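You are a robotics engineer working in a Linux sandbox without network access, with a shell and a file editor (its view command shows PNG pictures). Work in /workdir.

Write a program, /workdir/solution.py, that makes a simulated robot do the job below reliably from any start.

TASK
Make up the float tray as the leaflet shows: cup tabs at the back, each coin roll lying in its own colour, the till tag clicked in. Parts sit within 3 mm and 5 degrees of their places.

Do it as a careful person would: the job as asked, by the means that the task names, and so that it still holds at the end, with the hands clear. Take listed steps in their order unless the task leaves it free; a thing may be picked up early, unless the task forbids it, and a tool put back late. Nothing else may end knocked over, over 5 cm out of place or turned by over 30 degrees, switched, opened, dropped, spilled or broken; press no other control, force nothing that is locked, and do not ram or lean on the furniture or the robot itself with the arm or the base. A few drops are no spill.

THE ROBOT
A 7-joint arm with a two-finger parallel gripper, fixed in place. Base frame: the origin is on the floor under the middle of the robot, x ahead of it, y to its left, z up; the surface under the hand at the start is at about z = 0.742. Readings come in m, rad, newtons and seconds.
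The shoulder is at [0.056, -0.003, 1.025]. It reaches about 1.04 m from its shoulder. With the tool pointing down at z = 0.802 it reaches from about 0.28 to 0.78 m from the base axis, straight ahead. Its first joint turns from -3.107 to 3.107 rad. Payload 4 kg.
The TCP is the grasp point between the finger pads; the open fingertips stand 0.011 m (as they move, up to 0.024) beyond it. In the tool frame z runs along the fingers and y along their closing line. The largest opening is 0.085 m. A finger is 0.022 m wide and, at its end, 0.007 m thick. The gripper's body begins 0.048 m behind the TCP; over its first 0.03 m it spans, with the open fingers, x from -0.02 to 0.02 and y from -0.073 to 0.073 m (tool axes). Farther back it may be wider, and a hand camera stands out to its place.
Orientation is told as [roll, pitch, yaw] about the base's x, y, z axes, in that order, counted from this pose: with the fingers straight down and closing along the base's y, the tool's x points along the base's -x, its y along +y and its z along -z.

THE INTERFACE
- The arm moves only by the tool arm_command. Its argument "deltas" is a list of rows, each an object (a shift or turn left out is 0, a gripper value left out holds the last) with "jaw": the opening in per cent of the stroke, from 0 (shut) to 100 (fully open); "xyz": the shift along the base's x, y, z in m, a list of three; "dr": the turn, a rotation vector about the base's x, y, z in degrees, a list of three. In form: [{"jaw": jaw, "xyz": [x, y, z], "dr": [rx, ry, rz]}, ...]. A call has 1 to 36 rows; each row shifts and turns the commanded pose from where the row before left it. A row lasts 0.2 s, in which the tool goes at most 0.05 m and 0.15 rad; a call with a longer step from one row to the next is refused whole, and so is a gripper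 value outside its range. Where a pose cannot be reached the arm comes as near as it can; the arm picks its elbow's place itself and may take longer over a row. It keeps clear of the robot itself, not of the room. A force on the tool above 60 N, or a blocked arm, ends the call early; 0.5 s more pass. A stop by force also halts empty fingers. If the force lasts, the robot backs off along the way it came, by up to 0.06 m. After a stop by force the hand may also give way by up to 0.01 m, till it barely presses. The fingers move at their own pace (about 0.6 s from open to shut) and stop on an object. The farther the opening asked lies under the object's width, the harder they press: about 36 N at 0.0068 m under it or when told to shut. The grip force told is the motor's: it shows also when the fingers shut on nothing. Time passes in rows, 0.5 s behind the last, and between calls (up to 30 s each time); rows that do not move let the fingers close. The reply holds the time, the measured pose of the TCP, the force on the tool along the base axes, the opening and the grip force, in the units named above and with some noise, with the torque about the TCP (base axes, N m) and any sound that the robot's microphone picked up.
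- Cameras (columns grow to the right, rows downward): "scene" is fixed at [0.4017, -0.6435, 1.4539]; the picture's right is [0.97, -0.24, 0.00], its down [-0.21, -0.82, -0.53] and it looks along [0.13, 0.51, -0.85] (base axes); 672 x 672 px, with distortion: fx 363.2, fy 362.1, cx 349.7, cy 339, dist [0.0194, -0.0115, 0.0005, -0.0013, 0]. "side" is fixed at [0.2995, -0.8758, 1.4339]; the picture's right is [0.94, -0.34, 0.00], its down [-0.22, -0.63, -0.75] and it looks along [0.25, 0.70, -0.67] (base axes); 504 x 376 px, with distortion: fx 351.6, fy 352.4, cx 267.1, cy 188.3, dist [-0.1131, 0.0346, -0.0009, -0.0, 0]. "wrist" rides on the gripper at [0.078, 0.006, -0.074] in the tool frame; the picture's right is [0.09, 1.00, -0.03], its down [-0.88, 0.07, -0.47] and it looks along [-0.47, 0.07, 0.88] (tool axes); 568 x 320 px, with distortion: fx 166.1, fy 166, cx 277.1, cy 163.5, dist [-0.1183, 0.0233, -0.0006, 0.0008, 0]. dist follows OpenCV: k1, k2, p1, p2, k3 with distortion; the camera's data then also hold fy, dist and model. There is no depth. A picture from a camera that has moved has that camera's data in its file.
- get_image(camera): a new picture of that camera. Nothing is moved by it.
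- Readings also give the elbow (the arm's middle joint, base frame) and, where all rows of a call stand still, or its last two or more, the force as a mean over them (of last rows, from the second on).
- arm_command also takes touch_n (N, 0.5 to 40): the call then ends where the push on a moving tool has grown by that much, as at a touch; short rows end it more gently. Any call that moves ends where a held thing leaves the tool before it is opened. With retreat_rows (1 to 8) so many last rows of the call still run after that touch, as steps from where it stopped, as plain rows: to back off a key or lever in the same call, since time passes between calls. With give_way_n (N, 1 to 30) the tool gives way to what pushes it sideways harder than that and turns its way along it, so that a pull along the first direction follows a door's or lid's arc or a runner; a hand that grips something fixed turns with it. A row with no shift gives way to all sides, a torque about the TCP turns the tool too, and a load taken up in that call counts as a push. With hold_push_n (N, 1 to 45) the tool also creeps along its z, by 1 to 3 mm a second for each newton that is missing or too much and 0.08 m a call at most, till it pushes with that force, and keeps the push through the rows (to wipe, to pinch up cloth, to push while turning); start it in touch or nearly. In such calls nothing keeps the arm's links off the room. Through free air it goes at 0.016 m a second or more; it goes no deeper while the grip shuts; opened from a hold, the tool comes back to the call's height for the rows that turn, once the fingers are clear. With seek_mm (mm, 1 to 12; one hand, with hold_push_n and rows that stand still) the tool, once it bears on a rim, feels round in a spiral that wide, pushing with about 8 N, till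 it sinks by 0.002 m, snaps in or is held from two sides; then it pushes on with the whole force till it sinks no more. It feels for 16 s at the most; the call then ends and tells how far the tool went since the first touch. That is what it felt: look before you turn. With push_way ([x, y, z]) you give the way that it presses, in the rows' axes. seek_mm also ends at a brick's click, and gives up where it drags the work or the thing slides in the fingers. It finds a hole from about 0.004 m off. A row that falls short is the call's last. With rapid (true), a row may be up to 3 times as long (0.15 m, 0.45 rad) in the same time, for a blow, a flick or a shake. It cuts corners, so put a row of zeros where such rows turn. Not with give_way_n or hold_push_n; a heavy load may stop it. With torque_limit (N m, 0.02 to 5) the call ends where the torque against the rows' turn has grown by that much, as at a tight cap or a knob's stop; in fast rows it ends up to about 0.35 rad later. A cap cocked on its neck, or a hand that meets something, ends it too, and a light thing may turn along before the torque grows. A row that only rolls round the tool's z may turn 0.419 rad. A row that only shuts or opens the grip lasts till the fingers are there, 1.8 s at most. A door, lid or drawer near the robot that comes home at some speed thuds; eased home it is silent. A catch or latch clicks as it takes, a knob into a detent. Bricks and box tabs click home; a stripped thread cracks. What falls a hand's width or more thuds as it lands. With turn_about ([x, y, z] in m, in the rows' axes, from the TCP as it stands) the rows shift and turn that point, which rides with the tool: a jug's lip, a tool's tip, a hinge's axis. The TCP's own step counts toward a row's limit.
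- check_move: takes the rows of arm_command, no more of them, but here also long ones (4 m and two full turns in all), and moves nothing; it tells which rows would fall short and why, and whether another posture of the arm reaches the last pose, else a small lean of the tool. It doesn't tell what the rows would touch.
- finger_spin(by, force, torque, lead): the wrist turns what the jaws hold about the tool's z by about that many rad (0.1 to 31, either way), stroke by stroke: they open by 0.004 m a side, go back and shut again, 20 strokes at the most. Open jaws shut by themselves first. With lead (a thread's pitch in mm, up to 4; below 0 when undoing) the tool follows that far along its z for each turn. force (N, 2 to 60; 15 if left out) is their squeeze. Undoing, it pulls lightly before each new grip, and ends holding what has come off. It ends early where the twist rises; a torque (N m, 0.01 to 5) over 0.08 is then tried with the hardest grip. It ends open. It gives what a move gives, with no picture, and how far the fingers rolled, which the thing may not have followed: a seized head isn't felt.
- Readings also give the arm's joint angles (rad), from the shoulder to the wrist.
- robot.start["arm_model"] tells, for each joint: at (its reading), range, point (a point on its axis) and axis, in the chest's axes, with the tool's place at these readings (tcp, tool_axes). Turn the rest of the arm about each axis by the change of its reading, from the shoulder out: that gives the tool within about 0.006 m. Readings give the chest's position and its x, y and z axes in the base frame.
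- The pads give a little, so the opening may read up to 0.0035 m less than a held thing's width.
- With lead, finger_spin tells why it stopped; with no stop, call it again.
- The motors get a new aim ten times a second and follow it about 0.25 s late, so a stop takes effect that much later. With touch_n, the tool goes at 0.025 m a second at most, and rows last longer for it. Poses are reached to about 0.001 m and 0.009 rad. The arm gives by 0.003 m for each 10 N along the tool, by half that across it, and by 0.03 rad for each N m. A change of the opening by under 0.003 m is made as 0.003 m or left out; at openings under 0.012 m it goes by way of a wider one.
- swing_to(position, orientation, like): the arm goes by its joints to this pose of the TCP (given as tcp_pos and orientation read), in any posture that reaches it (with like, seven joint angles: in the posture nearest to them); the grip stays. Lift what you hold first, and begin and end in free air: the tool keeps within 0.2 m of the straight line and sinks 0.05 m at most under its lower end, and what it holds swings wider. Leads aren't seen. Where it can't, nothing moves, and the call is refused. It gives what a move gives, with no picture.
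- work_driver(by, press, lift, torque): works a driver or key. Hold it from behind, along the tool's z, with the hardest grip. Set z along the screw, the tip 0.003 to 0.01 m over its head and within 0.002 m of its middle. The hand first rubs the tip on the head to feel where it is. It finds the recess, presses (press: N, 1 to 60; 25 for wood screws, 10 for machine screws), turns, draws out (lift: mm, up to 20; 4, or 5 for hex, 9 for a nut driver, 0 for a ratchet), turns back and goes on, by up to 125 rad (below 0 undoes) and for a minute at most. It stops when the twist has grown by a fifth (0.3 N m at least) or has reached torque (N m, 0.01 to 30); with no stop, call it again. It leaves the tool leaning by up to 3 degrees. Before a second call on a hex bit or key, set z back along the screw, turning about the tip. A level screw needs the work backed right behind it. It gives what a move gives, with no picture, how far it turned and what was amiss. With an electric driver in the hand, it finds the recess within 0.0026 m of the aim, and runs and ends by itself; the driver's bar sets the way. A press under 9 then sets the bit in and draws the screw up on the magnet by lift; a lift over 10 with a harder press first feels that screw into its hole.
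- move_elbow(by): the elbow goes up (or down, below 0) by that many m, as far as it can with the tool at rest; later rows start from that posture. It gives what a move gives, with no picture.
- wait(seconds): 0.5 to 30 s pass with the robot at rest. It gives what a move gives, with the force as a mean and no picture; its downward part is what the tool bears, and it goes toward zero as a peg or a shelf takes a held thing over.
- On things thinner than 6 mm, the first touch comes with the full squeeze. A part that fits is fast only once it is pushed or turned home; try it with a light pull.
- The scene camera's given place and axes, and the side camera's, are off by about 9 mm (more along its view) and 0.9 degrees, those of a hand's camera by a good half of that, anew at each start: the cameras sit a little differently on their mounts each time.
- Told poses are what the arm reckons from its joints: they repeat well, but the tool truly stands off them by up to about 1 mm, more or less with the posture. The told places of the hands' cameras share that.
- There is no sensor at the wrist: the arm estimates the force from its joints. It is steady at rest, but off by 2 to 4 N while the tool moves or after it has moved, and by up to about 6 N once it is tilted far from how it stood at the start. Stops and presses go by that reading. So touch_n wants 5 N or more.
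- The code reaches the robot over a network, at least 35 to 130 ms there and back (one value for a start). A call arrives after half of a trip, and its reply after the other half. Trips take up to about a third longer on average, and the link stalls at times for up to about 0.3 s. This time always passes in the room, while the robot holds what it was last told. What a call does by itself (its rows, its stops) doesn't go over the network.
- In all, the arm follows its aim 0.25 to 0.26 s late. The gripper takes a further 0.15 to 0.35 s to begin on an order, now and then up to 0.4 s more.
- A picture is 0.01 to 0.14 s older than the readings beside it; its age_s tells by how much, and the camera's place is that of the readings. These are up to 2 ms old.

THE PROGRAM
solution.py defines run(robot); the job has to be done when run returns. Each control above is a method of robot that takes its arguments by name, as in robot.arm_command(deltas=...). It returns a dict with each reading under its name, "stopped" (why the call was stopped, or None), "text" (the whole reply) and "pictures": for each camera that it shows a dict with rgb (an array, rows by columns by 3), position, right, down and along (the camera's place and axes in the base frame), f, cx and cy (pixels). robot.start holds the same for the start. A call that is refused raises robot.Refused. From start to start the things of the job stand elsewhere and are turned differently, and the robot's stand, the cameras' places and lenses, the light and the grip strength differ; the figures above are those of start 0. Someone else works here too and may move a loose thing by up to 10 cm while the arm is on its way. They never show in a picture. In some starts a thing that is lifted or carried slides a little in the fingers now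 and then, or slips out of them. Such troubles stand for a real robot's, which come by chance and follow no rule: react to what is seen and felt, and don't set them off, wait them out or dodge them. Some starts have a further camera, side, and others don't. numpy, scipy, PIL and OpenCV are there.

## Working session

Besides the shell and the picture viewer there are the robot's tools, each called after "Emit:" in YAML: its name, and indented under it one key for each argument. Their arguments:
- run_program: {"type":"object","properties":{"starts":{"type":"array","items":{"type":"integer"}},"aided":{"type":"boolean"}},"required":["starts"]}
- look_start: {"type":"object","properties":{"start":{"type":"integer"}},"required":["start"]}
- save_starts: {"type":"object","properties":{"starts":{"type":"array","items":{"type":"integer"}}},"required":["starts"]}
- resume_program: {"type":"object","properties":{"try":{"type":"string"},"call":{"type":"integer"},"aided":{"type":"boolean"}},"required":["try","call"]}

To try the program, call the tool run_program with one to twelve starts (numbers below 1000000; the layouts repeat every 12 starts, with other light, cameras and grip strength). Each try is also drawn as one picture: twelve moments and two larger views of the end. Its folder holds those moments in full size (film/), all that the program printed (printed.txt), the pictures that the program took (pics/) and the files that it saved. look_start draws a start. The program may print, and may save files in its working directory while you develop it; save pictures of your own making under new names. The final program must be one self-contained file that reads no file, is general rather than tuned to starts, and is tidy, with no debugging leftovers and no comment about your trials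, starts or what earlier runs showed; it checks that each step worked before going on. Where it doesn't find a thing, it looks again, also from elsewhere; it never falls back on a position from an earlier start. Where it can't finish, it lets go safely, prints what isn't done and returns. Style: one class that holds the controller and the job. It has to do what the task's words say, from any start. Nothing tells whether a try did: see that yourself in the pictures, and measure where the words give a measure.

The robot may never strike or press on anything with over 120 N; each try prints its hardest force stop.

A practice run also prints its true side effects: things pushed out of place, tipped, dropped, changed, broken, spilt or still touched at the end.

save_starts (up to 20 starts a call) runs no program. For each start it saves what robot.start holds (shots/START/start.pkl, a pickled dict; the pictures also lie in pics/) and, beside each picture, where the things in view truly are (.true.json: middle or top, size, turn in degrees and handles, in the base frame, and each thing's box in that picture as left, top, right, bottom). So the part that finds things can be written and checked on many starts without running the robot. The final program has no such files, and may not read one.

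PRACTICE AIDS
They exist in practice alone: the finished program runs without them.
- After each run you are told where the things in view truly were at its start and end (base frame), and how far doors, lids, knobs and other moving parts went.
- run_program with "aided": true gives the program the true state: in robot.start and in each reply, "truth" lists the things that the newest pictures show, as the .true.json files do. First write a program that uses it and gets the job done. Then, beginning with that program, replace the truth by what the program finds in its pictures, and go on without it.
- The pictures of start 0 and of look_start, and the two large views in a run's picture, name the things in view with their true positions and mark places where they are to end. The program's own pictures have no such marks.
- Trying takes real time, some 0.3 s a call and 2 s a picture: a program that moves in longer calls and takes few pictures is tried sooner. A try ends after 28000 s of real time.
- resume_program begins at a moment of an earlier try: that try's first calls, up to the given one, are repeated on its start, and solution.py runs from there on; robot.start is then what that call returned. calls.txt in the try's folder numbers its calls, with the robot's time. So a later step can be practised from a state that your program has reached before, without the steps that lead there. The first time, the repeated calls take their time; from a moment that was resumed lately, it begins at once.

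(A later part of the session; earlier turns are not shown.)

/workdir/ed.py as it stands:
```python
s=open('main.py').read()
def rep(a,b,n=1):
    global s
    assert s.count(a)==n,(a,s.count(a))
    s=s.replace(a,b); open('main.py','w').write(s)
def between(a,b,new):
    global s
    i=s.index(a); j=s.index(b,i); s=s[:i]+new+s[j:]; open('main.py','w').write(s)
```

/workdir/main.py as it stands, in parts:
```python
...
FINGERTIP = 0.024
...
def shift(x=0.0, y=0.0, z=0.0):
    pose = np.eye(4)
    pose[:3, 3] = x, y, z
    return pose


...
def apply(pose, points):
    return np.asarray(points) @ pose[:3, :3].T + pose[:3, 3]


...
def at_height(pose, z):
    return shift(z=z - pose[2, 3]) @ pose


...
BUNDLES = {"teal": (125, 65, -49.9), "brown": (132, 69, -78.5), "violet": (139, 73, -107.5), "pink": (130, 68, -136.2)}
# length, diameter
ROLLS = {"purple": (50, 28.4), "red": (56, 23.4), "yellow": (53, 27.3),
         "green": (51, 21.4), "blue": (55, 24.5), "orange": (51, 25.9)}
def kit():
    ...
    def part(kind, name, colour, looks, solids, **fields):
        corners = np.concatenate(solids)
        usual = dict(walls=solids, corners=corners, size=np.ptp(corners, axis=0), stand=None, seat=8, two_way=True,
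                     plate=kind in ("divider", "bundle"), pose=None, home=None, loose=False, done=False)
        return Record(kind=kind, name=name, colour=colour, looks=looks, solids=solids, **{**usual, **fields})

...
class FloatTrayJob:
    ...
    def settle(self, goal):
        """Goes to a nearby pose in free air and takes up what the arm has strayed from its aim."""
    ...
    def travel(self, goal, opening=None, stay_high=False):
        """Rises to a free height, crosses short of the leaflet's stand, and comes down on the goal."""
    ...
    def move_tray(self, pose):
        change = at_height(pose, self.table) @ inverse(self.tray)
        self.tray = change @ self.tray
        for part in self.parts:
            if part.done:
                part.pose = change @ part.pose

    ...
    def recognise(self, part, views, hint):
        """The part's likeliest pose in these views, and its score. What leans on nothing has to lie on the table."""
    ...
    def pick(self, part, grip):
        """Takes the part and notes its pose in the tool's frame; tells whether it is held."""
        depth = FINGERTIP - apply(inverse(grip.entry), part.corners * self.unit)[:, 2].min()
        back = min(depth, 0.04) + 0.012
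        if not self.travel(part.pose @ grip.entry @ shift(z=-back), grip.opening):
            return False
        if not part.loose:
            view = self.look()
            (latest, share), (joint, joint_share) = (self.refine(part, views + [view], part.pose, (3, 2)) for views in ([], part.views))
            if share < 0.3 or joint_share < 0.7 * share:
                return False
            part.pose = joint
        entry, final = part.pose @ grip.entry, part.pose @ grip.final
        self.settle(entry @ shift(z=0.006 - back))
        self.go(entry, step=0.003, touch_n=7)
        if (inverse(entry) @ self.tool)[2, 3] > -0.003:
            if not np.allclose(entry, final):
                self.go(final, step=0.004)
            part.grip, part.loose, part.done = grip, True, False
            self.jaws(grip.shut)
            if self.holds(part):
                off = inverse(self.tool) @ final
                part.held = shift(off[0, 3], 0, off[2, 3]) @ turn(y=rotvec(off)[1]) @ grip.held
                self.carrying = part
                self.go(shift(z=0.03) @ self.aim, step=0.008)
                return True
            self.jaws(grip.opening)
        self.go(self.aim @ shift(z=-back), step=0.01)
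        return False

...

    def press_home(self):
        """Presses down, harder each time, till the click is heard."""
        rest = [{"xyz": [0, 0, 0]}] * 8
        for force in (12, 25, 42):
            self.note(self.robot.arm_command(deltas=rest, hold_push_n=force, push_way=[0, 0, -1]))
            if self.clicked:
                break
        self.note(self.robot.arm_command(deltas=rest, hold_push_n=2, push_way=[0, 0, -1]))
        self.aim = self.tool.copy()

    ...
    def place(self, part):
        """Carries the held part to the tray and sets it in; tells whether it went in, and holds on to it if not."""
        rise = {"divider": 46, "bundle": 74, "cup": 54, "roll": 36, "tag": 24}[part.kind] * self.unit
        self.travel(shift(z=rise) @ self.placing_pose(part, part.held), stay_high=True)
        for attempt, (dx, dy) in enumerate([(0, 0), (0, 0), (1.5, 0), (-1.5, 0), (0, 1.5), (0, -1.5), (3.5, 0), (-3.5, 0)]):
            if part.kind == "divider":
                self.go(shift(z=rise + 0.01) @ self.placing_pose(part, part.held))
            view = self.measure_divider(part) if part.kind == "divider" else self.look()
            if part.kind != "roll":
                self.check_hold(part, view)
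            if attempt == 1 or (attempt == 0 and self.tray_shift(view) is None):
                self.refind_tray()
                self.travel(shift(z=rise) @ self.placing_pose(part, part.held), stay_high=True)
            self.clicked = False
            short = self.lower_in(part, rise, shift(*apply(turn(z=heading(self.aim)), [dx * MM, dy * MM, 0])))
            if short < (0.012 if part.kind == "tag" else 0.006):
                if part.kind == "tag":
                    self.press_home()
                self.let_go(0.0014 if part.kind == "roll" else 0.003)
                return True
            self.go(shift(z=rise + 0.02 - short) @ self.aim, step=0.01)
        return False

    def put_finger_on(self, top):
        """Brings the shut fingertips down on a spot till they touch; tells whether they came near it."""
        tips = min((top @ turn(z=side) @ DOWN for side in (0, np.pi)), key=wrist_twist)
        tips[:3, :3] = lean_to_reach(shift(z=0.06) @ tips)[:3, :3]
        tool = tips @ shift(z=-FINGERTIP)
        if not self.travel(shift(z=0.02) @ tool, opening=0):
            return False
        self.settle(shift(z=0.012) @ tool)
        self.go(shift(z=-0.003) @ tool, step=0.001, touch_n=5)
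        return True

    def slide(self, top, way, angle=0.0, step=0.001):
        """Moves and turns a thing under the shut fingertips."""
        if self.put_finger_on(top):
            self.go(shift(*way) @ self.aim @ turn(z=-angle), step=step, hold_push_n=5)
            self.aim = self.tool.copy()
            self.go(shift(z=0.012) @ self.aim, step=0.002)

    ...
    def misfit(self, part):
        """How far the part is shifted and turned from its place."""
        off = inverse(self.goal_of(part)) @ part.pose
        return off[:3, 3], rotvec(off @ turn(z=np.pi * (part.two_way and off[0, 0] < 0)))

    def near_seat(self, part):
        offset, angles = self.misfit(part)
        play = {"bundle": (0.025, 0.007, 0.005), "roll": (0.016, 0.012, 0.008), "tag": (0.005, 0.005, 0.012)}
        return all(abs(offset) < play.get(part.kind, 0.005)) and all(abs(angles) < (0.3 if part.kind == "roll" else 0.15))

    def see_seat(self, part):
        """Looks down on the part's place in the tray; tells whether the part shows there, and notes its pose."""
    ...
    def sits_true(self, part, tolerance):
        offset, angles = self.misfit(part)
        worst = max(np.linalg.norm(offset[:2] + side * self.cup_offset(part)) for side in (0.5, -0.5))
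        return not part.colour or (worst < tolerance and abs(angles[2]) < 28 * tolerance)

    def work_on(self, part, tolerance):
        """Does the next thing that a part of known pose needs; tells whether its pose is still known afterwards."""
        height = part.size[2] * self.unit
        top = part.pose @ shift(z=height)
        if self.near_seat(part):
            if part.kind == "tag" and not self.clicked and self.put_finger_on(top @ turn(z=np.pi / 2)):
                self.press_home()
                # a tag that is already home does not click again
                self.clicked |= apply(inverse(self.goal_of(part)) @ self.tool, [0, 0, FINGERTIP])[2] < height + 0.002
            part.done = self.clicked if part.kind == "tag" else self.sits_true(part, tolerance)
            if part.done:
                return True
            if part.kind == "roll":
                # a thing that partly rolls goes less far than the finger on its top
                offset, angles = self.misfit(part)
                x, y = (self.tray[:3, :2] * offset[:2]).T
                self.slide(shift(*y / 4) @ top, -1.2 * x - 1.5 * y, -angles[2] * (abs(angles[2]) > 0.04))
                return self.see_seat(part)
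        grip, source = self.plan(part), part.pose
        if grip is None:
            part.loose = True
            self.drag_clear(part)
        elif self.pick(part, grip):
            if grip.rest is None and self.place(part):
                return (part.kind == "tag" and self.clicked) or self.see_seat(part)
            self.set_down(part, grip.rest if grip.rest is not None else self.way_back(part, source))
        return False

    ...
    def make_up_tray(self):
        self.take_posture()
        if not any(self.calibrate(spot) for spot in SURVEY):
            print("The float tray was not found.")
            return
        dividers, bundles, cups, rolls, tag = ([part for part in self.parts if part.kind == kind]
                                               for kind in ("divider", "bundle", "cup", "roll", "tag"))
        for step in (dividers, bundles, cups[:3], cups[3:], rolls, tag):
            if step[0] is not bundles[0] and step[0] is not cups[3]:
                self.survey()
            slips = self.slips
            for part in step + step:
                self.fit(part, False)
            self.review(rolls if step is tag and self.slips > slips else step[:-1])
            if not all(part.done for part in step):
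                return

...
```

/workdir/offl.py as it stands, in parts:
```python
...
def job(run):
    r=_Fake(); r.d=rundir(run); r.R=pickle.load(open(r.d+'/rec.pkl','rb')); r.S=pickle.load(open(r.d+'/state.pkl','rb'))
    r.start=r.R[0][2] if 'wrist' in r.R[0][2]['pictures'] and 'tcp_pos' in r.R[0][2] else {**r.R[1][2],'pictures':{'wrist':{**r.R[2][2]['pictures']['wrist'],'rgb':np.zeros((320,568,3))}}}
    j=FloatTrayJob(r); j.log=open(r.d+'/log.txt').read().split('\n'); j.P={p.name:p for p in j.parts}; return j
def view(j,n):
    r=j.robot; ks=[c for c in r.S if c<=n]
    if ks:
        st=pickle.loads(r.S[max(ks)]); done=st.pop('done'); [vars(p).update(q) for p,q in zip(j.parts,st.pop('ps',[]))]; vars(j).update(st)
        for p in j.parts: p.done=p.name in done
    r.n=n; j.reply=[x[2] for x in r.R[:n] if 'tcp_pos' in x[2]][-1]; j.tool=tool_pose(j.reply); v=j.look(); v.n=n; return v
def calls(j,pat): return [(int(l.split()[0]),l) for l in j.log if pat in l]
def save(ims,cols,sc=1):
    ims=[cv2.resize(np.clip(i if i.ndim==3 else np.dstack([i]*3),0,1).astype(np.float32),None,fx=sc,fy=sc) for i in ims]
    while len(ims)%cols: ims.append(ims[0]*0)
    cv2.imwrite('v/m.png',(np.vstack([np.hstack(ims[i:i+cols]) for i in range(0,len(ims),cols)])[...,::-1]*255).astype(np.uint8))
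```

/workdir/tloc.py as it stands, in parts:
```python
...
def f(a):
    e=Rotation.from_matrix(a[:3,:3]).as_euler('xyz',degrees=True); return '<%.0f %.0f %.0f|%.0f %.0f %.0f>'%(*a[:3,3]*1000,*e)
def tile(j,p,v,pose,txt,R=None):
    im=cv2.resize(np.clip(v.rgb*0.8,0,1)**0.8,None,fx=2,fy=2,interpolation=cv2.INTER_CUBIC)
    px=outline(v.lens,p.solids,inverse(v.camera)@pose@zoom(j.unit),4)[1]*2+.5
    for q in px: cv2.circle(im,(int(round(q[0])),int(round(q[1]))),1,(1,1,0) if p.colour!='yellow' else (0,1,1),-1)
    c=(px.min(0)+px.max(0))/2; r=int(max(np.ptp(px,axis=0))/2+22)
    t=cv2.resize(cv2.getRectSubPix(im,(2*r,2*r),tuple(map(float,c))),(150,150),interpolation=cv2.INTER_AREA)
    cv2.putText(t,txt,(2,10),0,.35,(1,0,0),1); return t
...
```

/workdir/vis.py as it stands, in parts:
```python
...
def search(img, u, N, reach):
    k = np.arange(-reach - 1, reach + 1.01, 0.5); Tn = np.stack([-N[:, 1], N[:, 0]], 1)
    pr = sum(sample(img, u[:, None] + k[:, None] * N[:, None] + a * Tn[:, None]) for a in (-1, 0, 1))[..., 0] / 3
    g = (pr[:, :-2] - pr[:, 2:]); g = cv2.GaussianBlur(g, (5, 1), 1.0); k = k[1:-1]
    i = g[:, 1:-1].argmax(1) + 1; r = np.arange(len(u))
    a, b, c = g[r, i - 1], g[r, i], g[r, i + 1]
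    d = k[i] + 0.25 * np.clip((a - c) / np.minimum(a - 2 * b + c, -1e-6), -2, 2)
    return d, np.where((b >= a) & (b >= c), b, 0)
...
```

View /workdir/v/m.png

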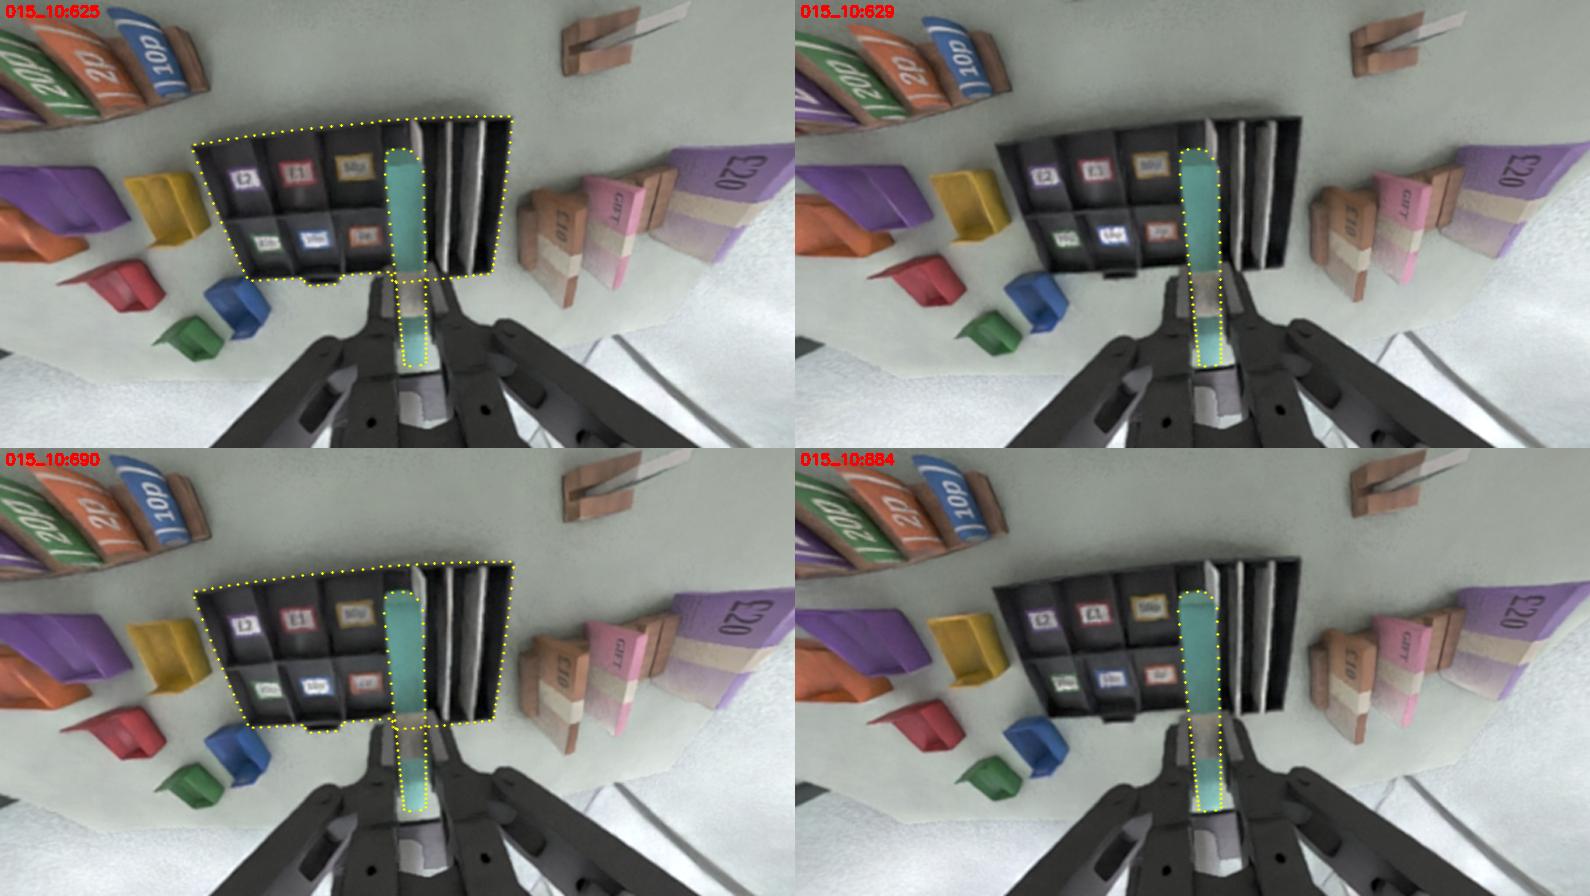

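```bash
cd /workdir
python3 - <<'EOF'
from ed import *
rep('''    def press_home(self):
        """Presses down, harder each time, till the click is heard."""
        rest = [{"xyz": [0, 0, 0]}] * 8
        for force in (12, 25, 42):
''','''    def press_home(self, part):
        """Presses down; on the tag harder each time, till the click is heard."""
        rest = [{"xyz": [0, 0, 0]}] * 8
        for force in (12, 25, 42) if part.kind == "tag" else (12,):
''')
rep("""            if short < (0.012 if part.kind == "tag" else 0.006):
                if part.kind == "tag":
                    self.press_home()
""","""            if short < entered:
                if part.kind == "tag":
                    self.press_home(part)
                part.felt = self.clicked if part.kind == "tag" else short < 0.002
""")
rep("""        rise = {"divider": 46, "bundle": 74, "cup": 54, "roll": 36, "tag": 24}[part.kind] * self.unit
""","""        rise, entered = np.multiply(LOWERING[part.kind], self.unit)
""")
rep("""# length, diameter
""","""# heights over its place: where a part begins to be lowered by feel, and under which it has surely gone in
LOWERING = {"divider": (50, 22), "bundle": (74, 25), "cup": (54, 14), "roll": (36, 6), "tag": (26, 12)}
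# length, diameter
""")
rep("loose=False, done=False)","loose=False, felt=False, done=False)")
rep("part.grip, part.loose, part.done = grip, True, False","part.grip, part.loose, part.felt, part.done = grip, True, False, False")
between("        height = part.size[2] * self.unit\n        top = part.pose @ shift(z=height)","            if part.done:\n                return True","""        if self.near_seat(part):
            if not part.felt:
                part.felt = part.kind in ("cup", "roll") or self.press_in(part)
            part.done = part.felt and self.sits_true(part, tolerance)
""")
rep("self.slide(shift(*y / 4) @ top, -1.2","self.slide(shift(*y / 4) @ self.top_of(part), -1.2")
rep('''    def slide(self, top, way,''','''    def top_of(self, part):
        return part.pose @ shift(z=part.size[2] * self.unit)

    def press_in(self, part):
        """Presses on a part that shows in its place; tells by the click or the fingers' height whether it is home."""
        self.clicked = False
        if not self.put_finger_on(self.top_of(part), 0.03):
            return False
        self.press_home(part)
        part.pose = at_height(part.pose, apply(self.tool, [0, 0, FINGERTIP])[2] - part.size[2] * self.unit)
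        self.debug = self.misfit(part)[0]
        return self.clicked or self.misfit(part)[0][2] < 0.0025

    def slide(self, top, way,''')
rep("def put_finger_on(self, top):","def put_finger_on(self, top, rise=0.012):")
rep("""        if not self.travel(shift(z=0.02) @ tool, opening=0):
            return False
        self.settle(shift(z=0.012) @ tool)
""","""        if not self.travel(shift(z=rise + 0.008) @ tool, opening=0):
            return False
        self.settle(shift(z=rise) @ tool)
""")
rep("""return (part.kind == "tag" and self.clicked) or self.see_seat(part)""","""return (part.kind == "tag" and part.felt) or self.see_seat(part)""")
EOF
cat tloc.py | head -50
```

```text
import sys,time,re,warnings; warnings.simplefilter('ignore')
from offl import *
from multiprocessing import Pool
cv2.setNumThreads(1)
def f(a):
    e=Rotation.from_matrix(a[:3,:3]).as_euler('xyz',degrees=True); return '<%.0f %.0f %.0f|%.0f %.0f %.0f>'%(*a[:3,3]*1000,*e)
def tile(j,p,v,pose,txt,R=None):
    im=cv2.resize(np.clip(v.rgb*0.8,0,1)**0.8,None,fx=2,fy=2,interpolation=cv2.INTER_CUBIC)
    px=outline(v.lens,p.solids,inverse(v.camera)@pose@zoom(j.unit),4)[1]*2+.5
    for q in px: cv2.circle(im,(int(round(q[0])),int(round(q[1]))),1,(1,1,0) if p.colour!='yellow' else (0,1,1),-1)
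    c=(px.min(0)+px.max(0))/2; r=int(max(np.ptp(px,axis=0))/2+22)
    t=cv2.resize(cv2.getRectSubPix(im,(2*r,2*r),tuple(map(float,c))),(150,150),interpolation=cv2.INTER_AREA)
    cv2.putText(t,txt,(2,10),0,.35,(1,0,0),1); return t
def one(a):
    s,k=a
    j=job(f'011_{s}'); D=pickle.load(open(j.robot.d+'/drops.pkl','rb')); d=D[k]
    c=f'{j.robot.d}/stock.pkl'
    if not os.path.exists(c):
        j.overview=[view(j,n) for n in D[0]['overview']]; j.take_stock(); pickle.dump([(p.pose,p.home) for p in j.parts],open(c,'wb'))
    for p,(a,b) in zip(j.parts,pickle.load(open(c,'rb'))): p.pose,p.home=a,b
    vs=[view(j,n) for n in d['views']]
    homes=[p.home for p in j.parts[:3]]
    for p in j.parts[:3]:
        L=calls(j,' pick('+p.name)
        xy=np.array([float(x) for x in L[0][1].split('<')[1].split()[:2]])/1000 if L else homes[0][:2,3]
        p.home=p.pose=homes.pop(int(np.argmin([np.linalg.norm(h[:2,3]-xy) for h in homes])))
    for p in j.parts:
        p.done=p.name in d['done']
        if p.done: p.pose=j.goal_of(p); p.loose=True
        elif p.name in [x['name'] for x in D[:k+1]]: p.pose=None; p.loose=True
    p=j.P[d['name']]; t=time.time(); j.follow_tray(vs[0]); pose=j.recognise(p,vs,d['at'])[0]; sc=j.debug
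    if os.environ.get('M'):
        out=[]
        for v in [vs[int(i)] for i in os.environ['M']]:
            c=tuple(map(float,project(v.lens,apply(inverse(v.camera),[*d['at'][:2,3],j.table+.02])))); r=int(v.lens.f[0]*.6)
            for im in (np.clip(v.rgb*.75,0,1),np.dstack([(v.votes+1)/2]*3)): out.append(cv2.resize(cv2.getRectSubPix(np.float32(im),(2*r,2*r),c),(160,160)))
        cv2.putText(out[0],'%d,%d'%(s,k),(2,12),0,.45,(1,0,0),1)
        return str(sc)+'\n'+' '.join(f(shift(z=-j.table)@q@shift(z=p.size[2]/2*j.unit)) for q in j.propose(p,vs,d['at'][:2,3])[:5]),out
    q=pose if pose is not None else at_height(d['at'],j.table)
    return '%d,%d %s %s ctr %s best %.2f(%d) %s'%(s,k,p.name,pose is not None and f(shift(z=-j.table)@pose),np.round(apply(q,[0,0,p.size[2]/2*j.unit]),3),max(sc),np.argmax(sc),getattr(j,'shares','')),[tile(j,p,vs[i],q,'%d,%d %.2f'%(s,k,max(sc))) for i in ((3,) if os.environ.get('ONE') else (0,3))]
if __name__=='__main__':
    L=[(s,k) for s in range(12) for k,d in enumerate(pickle.load(open(f'runs/011_start{s}/drops.pkl','rb'))) if (any(w in d['name'] for w in sys.argv[1:]) or f'{s},{k}' in sys.argv) and (s,k) not in ((0,3),(0,4))]
    R=Pool(os.cpu_count()).map(one,L,1)
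    print('\n'.join(r[0] for r in R)); save(sum((r[1] for r in R),[]),10 if os.environ.get('M') else min(12,2*len(R)))
```

```bash
cd /workdir && python3 - <<'EOF'
from ed import *
rep("self.slips > slips else step[:-1])","self.slips > slips else step)")
EOF
cat > trec.py <<'EOF'
# trec.py run:call ... re-runs recognise offline
import sys,time,re,warnings; warnings.simplefilter('ignore')
from tloc import *
def one(a):
    run,n=a; j=job(run); c,l=min(calls(j,'recognise('),key=lambda x:abs(x[0]-n))
    name=re.search(r'recognise\((\w+ \w+)',l)[1]; vs=[view(j,int(k)) for k in re.findall(r'v(\d+)',l.split('<')[0])]
    h=[float(x) for x in re.findall(r'-?[\d.]+',l.split('<')[1].split('>')[0])]
    hint=shift(*np.array(h[:3])/1000); hint[:3,:3]=Rotation.from_euler('xyz',h[3:],degrees=True).as_matrix()
    p=j.P[name]; t=time.time(); pose,sc=j.recognise(p,vs,hint)
    return '%s:%d %s %s %.2f (%.0fs)'%(run,c,name,f(shift(z=-j.table)@pose),sc,time.time()-t),[tile(j,p,vs[i],pose,'%s:%d %.2f'%(run,c,sc)) for i in (1,3)]
if __name__=='__main__':
    L=[(a.split(':')[0],int(n)) for a in sys.argv[1:] for n in a.split(':')[1].split(',')]
    R=Pool(2).map(one,L,1); print('\n'.join(r[0] for r in R)); save(sum((r[1] for r in R),[]),min(10,2*len(R)))
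EOF
OMP_NUM_THREADS=1 python3 trec.py 014_3:77,88,178,316 015_10:139,150,187,211,469,503
```

```text
014_3:77 divider 2 <535 -222 0|-0 -0 -3> 0.05 (3s)
014_3:88 divider 2 <481 -290 2|90 -0 -87> -0.03 (4s)
014_3:178 divider 2 <629 23 -4|-89 -0 95> -0.06 (4s)
014_3:316 divider 2 <489 -383 2|-90 -0 89> -0.02 (4s)
015_10:139 divider 2 <512 -266 2|-90 -0 133> -0.02 (4s)
015_10:150 divider 2 <503 -265 2|-90 -0 14> -0.04 (4s)
015_10:187 divider 2 <492 -221 13|-30 11 -165> -0.02 (5s)
015_10:211 divider 2 <506 -285 2|-90 -0 126> -0.05 (4s)
015_10:469 divider 2 <501 -253 2|-90 0 97> -0.09 (4s)
015_10:503 divider 2 <547 -246 25|-41 -4 -166> 0.02 (4s)
```

View /workdir/v/m.png

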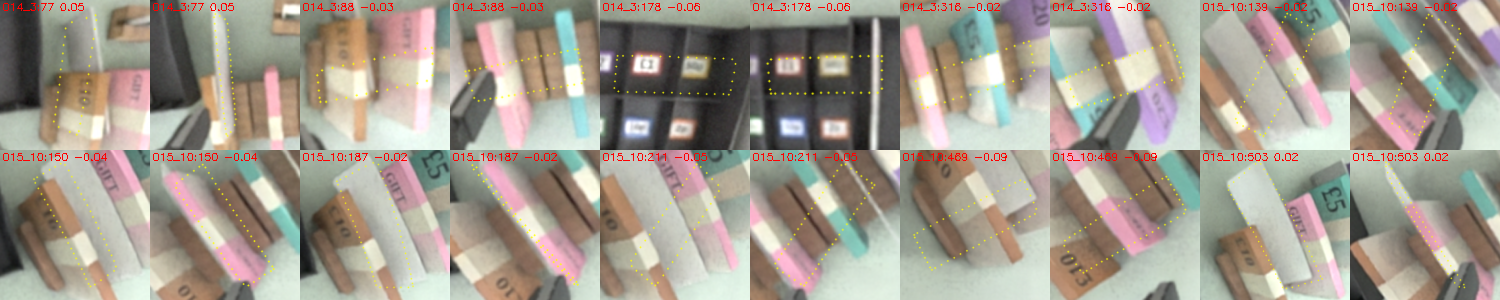

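```bash
cd /workdir && wc -l main.py && sed -n 1,330p main.py
```

```text
1552 main.py
"""Makes up the float tray in the leaflet's order: dividers, note bundles, cups, coin rolls, till tag.

Things are found by colour in the hand camera's pictures and then placed exactly by fitting their outlines.
Poses are 4x4 matrices. Shapes are given in nominal millimetres; the kit's true scale is measured on the tray.
The tray's x runs to its back, its y to its left; a cup's x runs to its tab, the tag's x away from its label.
"""
from contextlib import suppress
from itertools import combinations_with_replacement, cycle, product
from types import SimpleNamespace as Record

import cv2
import numpy as np
from scipy import ndimage
from scipy.spatial.transform import Rotation

MM = 0.001
TABLE_ABOUT = 0.742
TABLE_TINT = np.array([0.93, 1.0, 0.92], np.float32)
FINGERTIP = 0.024
WIDE_OPEN = 0.085
SHOULDER = np.array([0.06, 0.0, 1.025])
UPPER_ARM, FOREARM, HAND_LENGTH = 0.421, 0.314, 0.31
WRIST_REACH = 0.724
DOWN = np.diag([-1.0, 1.0, -1.0, 1.0])
PATIENCE = 3600
WORK_AREA = (0.24, 0.90, -0.70, 0.66)
SURVEY = [(0.60, -0.05, 0.36), (0.58, -0.36, 0.33), (0.40, -0.48, 0.32), (0.38, 0.25, 0.30), (0.55, 0.36, 0.32),
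          (0.67, 0.18, 0.32)]
# views round a spot: x, y, height, lean
RING = [(0, 0, 0.30, 0.3), (0.01, 0.15, 0.24, 0.3), (-0.13, 0, 0.22, 0.6), (0.01, -0.15, 0.24, 0.3), (0.11, 0, 0.25, 0)]

# lowest hue, highest hue, least saturation
COLOURS = {
    "purple": (248, 295, 0.25), "red": (-13, 12, 0.35), "yellow": (34, 62, 0.42),
    "green": (95, 160, 0.25), "blue": (203, 245, 0.30), "orange": (12, 34, 0.50),
    "teal": (158, 203, 0.20), "brown": (10, 38, 0.30), "violet": (245, 295, 0.20),
    "pink": (-45, -5, 0.17), "wood": (2, 42, 0.17),
}
# red and blue less green, as shares of the brightness
TINTS = {
    "white": (0.0, -0.01), "table": (-0.075, -0.08), "cream": (0.04, -0.13), "pale teal": (-0.07, -0.07),
    "pale brown": (0.11, -0.13), "pale violet": (0.06, 0.045), "pale pink": (0.155, -0.02),
}


# ---------------------------------------------------------------- geometry

def shift(x=0.0, y=0.0, z=0.0):
    pose = np.eye(4)
    pose[:3, 3] = x, y, z
    return pose


def turn(x=0.0, y=0.0, z=0.0):
    pose = np.eye(4)
    pose[:3, :3] = cv2.Rodrigues(np.array([x, y, z], float))[0]
    return pose


def nudge(six):
    return shift(*six[:3]) @ turn(*six[3:6])


def zoom(factor):
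    return np.diag([factor, factor, factor, 1.0])


def inverse(pose):
    return np.linalg.inv(pose)


def apply(pose, points):
    return np.asarray(points) @ pose[:3, :3].T + pose[:3, 3]


def rotvec(pose):
    return Rotation.from_matrix(pose[:3, :3]).as_rotvec()


def heading(pose):
    return np.arctan2(pose[1, 0], pose[0, 0])


def bearing(pose):
    return np.arctan2(pose[1, 3] - SHOULDER[1], pose[0, 3] - SHOULDER[0])


def distance(a, b):
    return np.linalg.norm((a - b)[:2, 3])


def at_height(pose, z):
    return shift(z=z - pose[2, 3]) @ pose


def split_tool(pose):
    """A tool pose as x, y, z, two tilts and a yaw that is unwound to lie in the last joint's range."""
    axis = np.cross([0, 0, -1], pose[:3, 2])
    tilt = axis * np.arccos(np.clip(-pose[2, 2], -1, 1)) / max(np.linalg.norm(axis), 1e-9)
    yaw = heading(turn(*-tilt) @ pose @ DOWN)
    return np.array([*pose[:3, 3], *tilt[:2], bearing(pose) + (yaw - bearing(pose)) % (2 * np.pi)])


def join_tool(six):
    return shift(*six[:3]) @ turn(*six[3:5]) @ turn(z=six[5]) @ DOWN


def pulled_in(pose, least, most):
    """The pose, moved towards the shoulder or away from it till its distance lies in this range."""
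    out = (pose[:3, 3] - SHOULDER) * [1, 1, 0]
    return shift(*out * (np.clip(np.linalg.norm(out), least, most) / np.linalg.norm(out) - 1)) @ pose


def path(a, b, shares):
    """Tool poses on the way from a to b, which is straight but for a bend round the robot's base."""
    start, end = split_tool(a), split_tool(b)
    least = min(0.42, *(distance(pose, shift(*SHOULDER)) for pose in (a, b)))
    return [pulled_in(join_tool(start + (end - start) * share), least, np.inf) for share in shares]


def wrist_twist(pose):
    """How far the last joint stands from the middle of its range at this tool pose."""
    return abs(split_tool(pose)[5] - bearing(pose) - np.pi)


def wrist_bend(pose):
    """How much more steeply than the forearm the tool points down; the wrist is singular at zero."""
    wrist = apply(pose, [0, 0, -HAND_LENGTH]) - SHOULDER
    span, out = np.linalg.norm(wrist), wrist[:2] / np.linalg.norm(wrist[:2])
    dip = np.arccos(np.clip((FOREARM ** 2 + span ** 2 - UPPER_ARM ** 2) / (2 * FOREARM * span), -1, 1))
    return np.arcsin(wrist[2] / span) - dip - np.arctan2(pose[2, 2], pose[:2, 2] @ out)


def within_reach(pose):
    """Whether the arm gets there with its elbow up and ahead of the shoulder."""
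    wrist = apply(pose, [0, 0, -HAND_LENGTH]) - SHOULDER
    return 0.27 < np.linalg.norm(wrist) < WRIST_REACH and np.linalg.norm(wrist - [0, 0, UPPER_ARM]) > FOREARM + 0.02


def lean_to_reach(pose):
    """The tool pose, leant outward or inward about its TCP as far as the arm needs."""
    axis = np.array([np.sin(bearing(pose)), -np.cos(bearing(pose)), 0])
    leant = (pose @ turn(*pose[:3, :3].T @ axis * angle) for angle in sorted(np.arange(-20, 40) * 0.02, key=abs))
    return next(filter(within_reach, leant), pose)


def box(x0, x1, y0, y1, z0, z1):
    return np.array([[x, y, z] for x in (x0, x1) for y in (y0, y1) for z in (z0, z1)], float)


def slab(length, width, z0, z1):
    return box(-length / 2, length / 2, -width / 2, width / 2, z0, z1)


def rounded(length, width, z, radius=4.5):
    angle = np.radians([0, 30, 60, 90])
    corner = np.stack([length / 2 + radius * (np.cos(angle) - 1), width / 2 + radius * (np.sin(angle) - 1),
                       np.full(4, z)], 1)
    return np.concatenate([corner * [i, j, 1] for i in (-1, 1) for j in (-1, 1)])


def cylinder(length, diameter):
    angle = np.linspace(0, 2 * np.pi, 32, endpoint=False)
    return np.array([[x, diameter / 2 * np.cos(a), diameter / 2 * (1 + np.sin(a))]
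                     for x in (-length / 2, length / 2) for a in angle])


def entry(origin, directions, corners):
    """How far along each ray the upright box round these corners begins; infinite where the ray misses it."""
    with np.errstate(divide="ignore", invalid="ignore"):
        a, b = (corners.min(0) - origin) / directions, (corners.max(0) - origin) / directions
    near = np.maximum(np.minimum(a, b).max(-1), 0)
    return np.where(near < np.maximum(a, b).min(-1), near, np.inf)


def blocks(pose, solids, unit=1.0, looks=("table",)):
    """The boxes round these solids, each as its middle pose and its half sizes."""
    return [Record(pose=pose @ shift(*(solid.min(0) + solid.max(0)) / 2 * unit), half=np.ptp(solid, axis=0) / 2 * unit,
                   looks=looks) for solid in solids]


def gap(first, second):
    """The least room between two groups of blocks, by their separating axes; below zero where they overlap."""
    a, b = np.broadcast_arrays(np.array([[each.pose[:3].T] for each in first]), [each.pose[:3].T for each in second])
    sides = np.concatenate([a[..., :3, :], b[..., :3, :]], 2)
    halves = np.concatenate(np.broadcast_arrays([[each.half] for each in first], [each.half for each in second]), 2)
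    axes = np.concatenate([sides, np.cross(a[..., :3, None, :], b[..., None, :3, :]).reshape(*a.shape[:2], 9, 3)], 2) + 1e-9
    axes /= np.linalg.norm(axes, axis=-1, keepdims=True)
    apart = abs(axes @ (a - b)[..., 3, :, None]) - abs(axes @ sides.swapaxes(2, 3)) @ halves[..., None]
    return apart.max(2).min()


def fingertip(opening):
    """How far beyond the TCP the fingers end at this opening."""
    return np.sqrt(0.0575 ** 2 - (opening / 2 - 0.0057) ** 2) - 0.033


def gripper(opening):
    """Boxes round the fingertips, the fingers, their knuckles and the palm, in the tool's frame."""
    half, tip = opening / 2, fingertip(opening)
    side = [box(-0.011, 0.011, half, half + 0.007, tip - 0.006, tip),
            box(-0.011, 0.011, half, half + 0.012, tip - 0.044, tip - 0.006),
            box(-0.019, 0.019, half, half + 0.033, tip - 0.07, tip - 0.043)]
    return side + [piece * [1, -1, 1] for piece in side] + [slab(0.04, 0.12, -0.078, -0.048)]


def hand(tool, opening):
    """The gripper, its camera and the wrist as blocks."""
    return blocks(tool, gripper(opening) + [box(0, 0.10, -0.025, 0.035, -0.11, -0.055), slab(0.1, 0.1, -0.36, -0.078)])


CLOSING = {"x": turn(z=np.pi / 2), "y": np.eye(4), "z": turn(x=np.pi / 2)}
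FACES = [turn(x * np.pi / 2, y * np.pi / 2) for x, y in ((0, 0), (1, 0), (0, 1), (-1, 0), (0, -1), (2, 0))]
LEANS = sorted({k * angle for angle in (*np.arange(0, 0.6, 0.04), 0.6, 0.7, 0.8, 0.9) for k in (1, -1)}, key=abs)


# ---------------------------------------------------------------- the kit

TRAY = [box(-83.5, 83.5, -34.4, 151.5, 0, 24), box(-83.5, 83.5, -151.5, -34.4, 0, 45),
        box(-98.5, -83.5, 35.3, 78.7, 0, 21.5)]
TRAY_FLOOR = 4.8
SLOTS = [-64, -93, -122]
TRAY_WALLS = [slab(167, 303, 0, TRAY_FLOOR), TRAY[2],
              *(box(x, x + 2.5, -34.4, 151.5, 0, 24) for x in (-83.5, -1.25, 81)),
              *(box(x, x + 2.5, -151.5, -34.4, 0, 45) for x in (-83.5, 81)),
              *(slab(167, 2.5, 0, 24 if y > 0 else 45) + [0, y, 0] for y in (150.25, 88, 26, -35.65, -150.25)),
              *(slab(7, 7, 0, 40) + [x, y, 0] for x in (-77.5, 77.5) for y in SLOTS)]
CELLS = {"purple": (41, 119), "red": (41, 57), "yellow": (41, -5),
         "green": (-41, 119), "blue": (-41, 57), "orange": (-41, -5)}
LABELS = [slab(26, 38, 5, 5.01) + [x, y, 0] for x, y in CELLS.values()]
CUP_RIM = TRAY_FLOOR + 32
CUP_TAB = box(34.5, 38.5, -19, 19, 31, 50)
CUP_WALLS = [CUP_TAB, slab(72, 51, 0, 2.5), *(slab(3, 55, 0, 32) + [x, 0, 0] for x in (-36.5, 36.5)),
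             *(slab(75, 2.5, 0, 32) + [0, y, 0] for y in (-27, 27)),
             *(slab(72, 6, 0, 10) + [0, y, 0] for y in (-23, 23))]
# length, height, place in the tray
BUNDLES = {"teal": (125, 65, -49.9), "brown": (132, 69, -78.5), "violet": (139, 73, -107.5), "pink": (130, 68, -136.2)}
# heights over its place: where a part begins to be lowered by feel, and under which it has surely gone in
LOWERING = {"divider": (50, 22), "bundle": (74, 25), "cup": (54, 14), "roll": (36, 6), "tag": (26, 12)}
# length, diameter
ROLLS = {"purple": (50, 28.4), "red": (56, 23.4), "yellow": (53, 27.3),
         "green": (51, 21.4), "blue": (55, 24.5), "orange": (51, 25.9)}


def kit():
    """The parts in the leaflet's order.

    solids: convex pieces of the outline; walls: pieces that the fingers must miss; stand: the wood that the part
    comes in, with its foot at the height seat; goal: its place in the tray; loose: whether it may now lie in any way.
    A handle is where the fingers go, the axis along which they close and the width that they grip; only by the
    first handle can the part be set in the tray.
    """
    def part(kind, name, colour, looks, solids, **fields):
        corners = np.concatenate(solids)
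        usual = dict(walls=solids, corners=corners, size=np.ptp(corners, axis=0), stand=None, seat=8, two_way=True,
                     plate=kind in ("divider", "bundle"), pose=None, home=None, loose=False, felt=False, done=False)
        return Record(kind=kind, name=name, colour=colour, looks=looks, solids=solids, **{**usual, **fields})

    def edges(height):
        return [((x, 0, height / 2), "z", height) for x in (0, 40, -40)]

    rack = slab(90, 40, 0, 26)
    parts = [part("divider", f"divider {i + 1}", None, ("white", "cream", "pale pink", "pale violet"), [slab(159, 3, 0, 46)],
                  stand=rack, goal=(0, y, TRAY_FLOOR), handles=[((0, 0, 35.5), "y", 3), *edges(46)])
             for i, y in enumerate(SLOTS)]
    parts += [part("bundle", f"{colour} bundle", colour, (colour, f"pale {colour}", "cream"), [slab(length, 14, 0, top)],
                   stand=rack, goal=(0, y, TRAY_FLOOR), handles=[((0, 0, top - 14.5), "y", 14), *edges(top)])
              for colour, (length, top, y) in BUNDLES.items()]
    cup = [np.concatenate([rounded(72.5, 51.5, 0), rounded(77, 57, 32)]), CUP_TAB]
    cup_handles = [((36.5, 0, 35), "x", 4), ((0, 0, 18), "y", 56), ((0, 27, 24), "y", 2.5), ((0, -27, 24), "y", 2.5),
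                   ((-36.5, 0, 24), "x", 3), ((0, 22, 16), "z", 32), ((0, -22, 16), "z", 32)]
    parts += [part("cup", f"{colour} cup", colour, (colour,), cup, walls=CUP_WALLS, seat=0, two_way=False,
                   goal=(*cell, TRAY_FLOOR), handles=cup_handles)
              for colour, cell in CELLS.items()]
    parts += [part("roll", f"{colour} roll", colour, (colour,), [cylinder(length, width)],
                   stand=slab(44, 47, 0, 9), goal=(*CELLS[colour], TRAY_FLOOR + 2.5),
                   handles=[((0, 0, width / 2 - 4), "y", width), *(((x, 0, width / 2), "y", width) for x in (0, 15, -15)),
                            ((0, 0, width / 2 + 5), "x", length)])
              for colour, (length, width) in ROLLS.items()]
    parts.append(part("tag", "till tag", None, ("white", "label"), [slab(8, 36, 0, 48)], stand=slab(44, 60, 0, 22),
                      goal=(-91.3, 57, 5.5), handles=[((0, 0, 33), "y", 36), ((0, 0, 30), "y", 36), ((0, 0, 30), "x", 8)]))
    return parts


# ---------------------------------------------------------------- pictures

def distort(lens, flat):
    k1, k2, p1, p2, k3 = lens.dist
    x, y = flat[..., 0], flat[..., 1]
    r2 = x * x + y * y
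    k = 1 + r2 * (k1 + r2 * (k2 + r2 * k3))
    return np.stack([x * k + 2 * p1 * x * y + p2 * (r2 + 2 * x * x),
                     y * k + p1 * (r2 + 2 * y * y) + 2 * p2 * x * y], -1)


def flatten(points):
    return np.clip(points[..., :2] / np.maximum(points[..., 2:], 1e-3), -50, 50)


def project(lens, points):
    """Pixels of points that are given in the camera's frame."""
    return distort(lens, flatten(points)) * lens.f + lens.centre


def make_lens(picture):
    rows, columns = picture["rgb"].shape[:2]
    lens = Record(f=np.array([picture["f"], picture.get("fy", picture["f"])]),
                  centre=np.array([picture["cx"], picture["cy"]]) - 0.5,
                  dist=np.array(picture.get("dist", np.zeros(5)), float))
    seen = (np.stack(np.meshgrid(np.arange(columns), np.arange(rows)), -1) - lens.centre) / lens.f
    flat = seen.copy()
    for _ in range(30):
        flat = np.clip(flat + 0.4 * (seen - distort(lens, flat)), -4, 4)
    lens.rays = np.concatenate([flat, np.ones_like(flat[..., :1])], -1).astype(np.float32)
    lens.sharp = np.zeros((rows, columns), bool)
    lens.sharp[3:-3, 3:-3] = np.linalg.norm(flat[3:-3, 3:-3], axis=-1) < 1.7
    return lens


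def camera_pose(picture):
    pose = shift(*picture["position"])
    pose[:3, :3] = Rotation.from_matrix(np.array([picture["right"], picture["down"], picture["along"]]).T).as_matrix()
    return pose


def tool_pose(reply):
    pose = shift(*reply["tcp_pos"])
    pose[:3, :3] = Rotation.from_euler("xyz", reply["orientation"]).as_matrix()
    return pose @ DOWN
```

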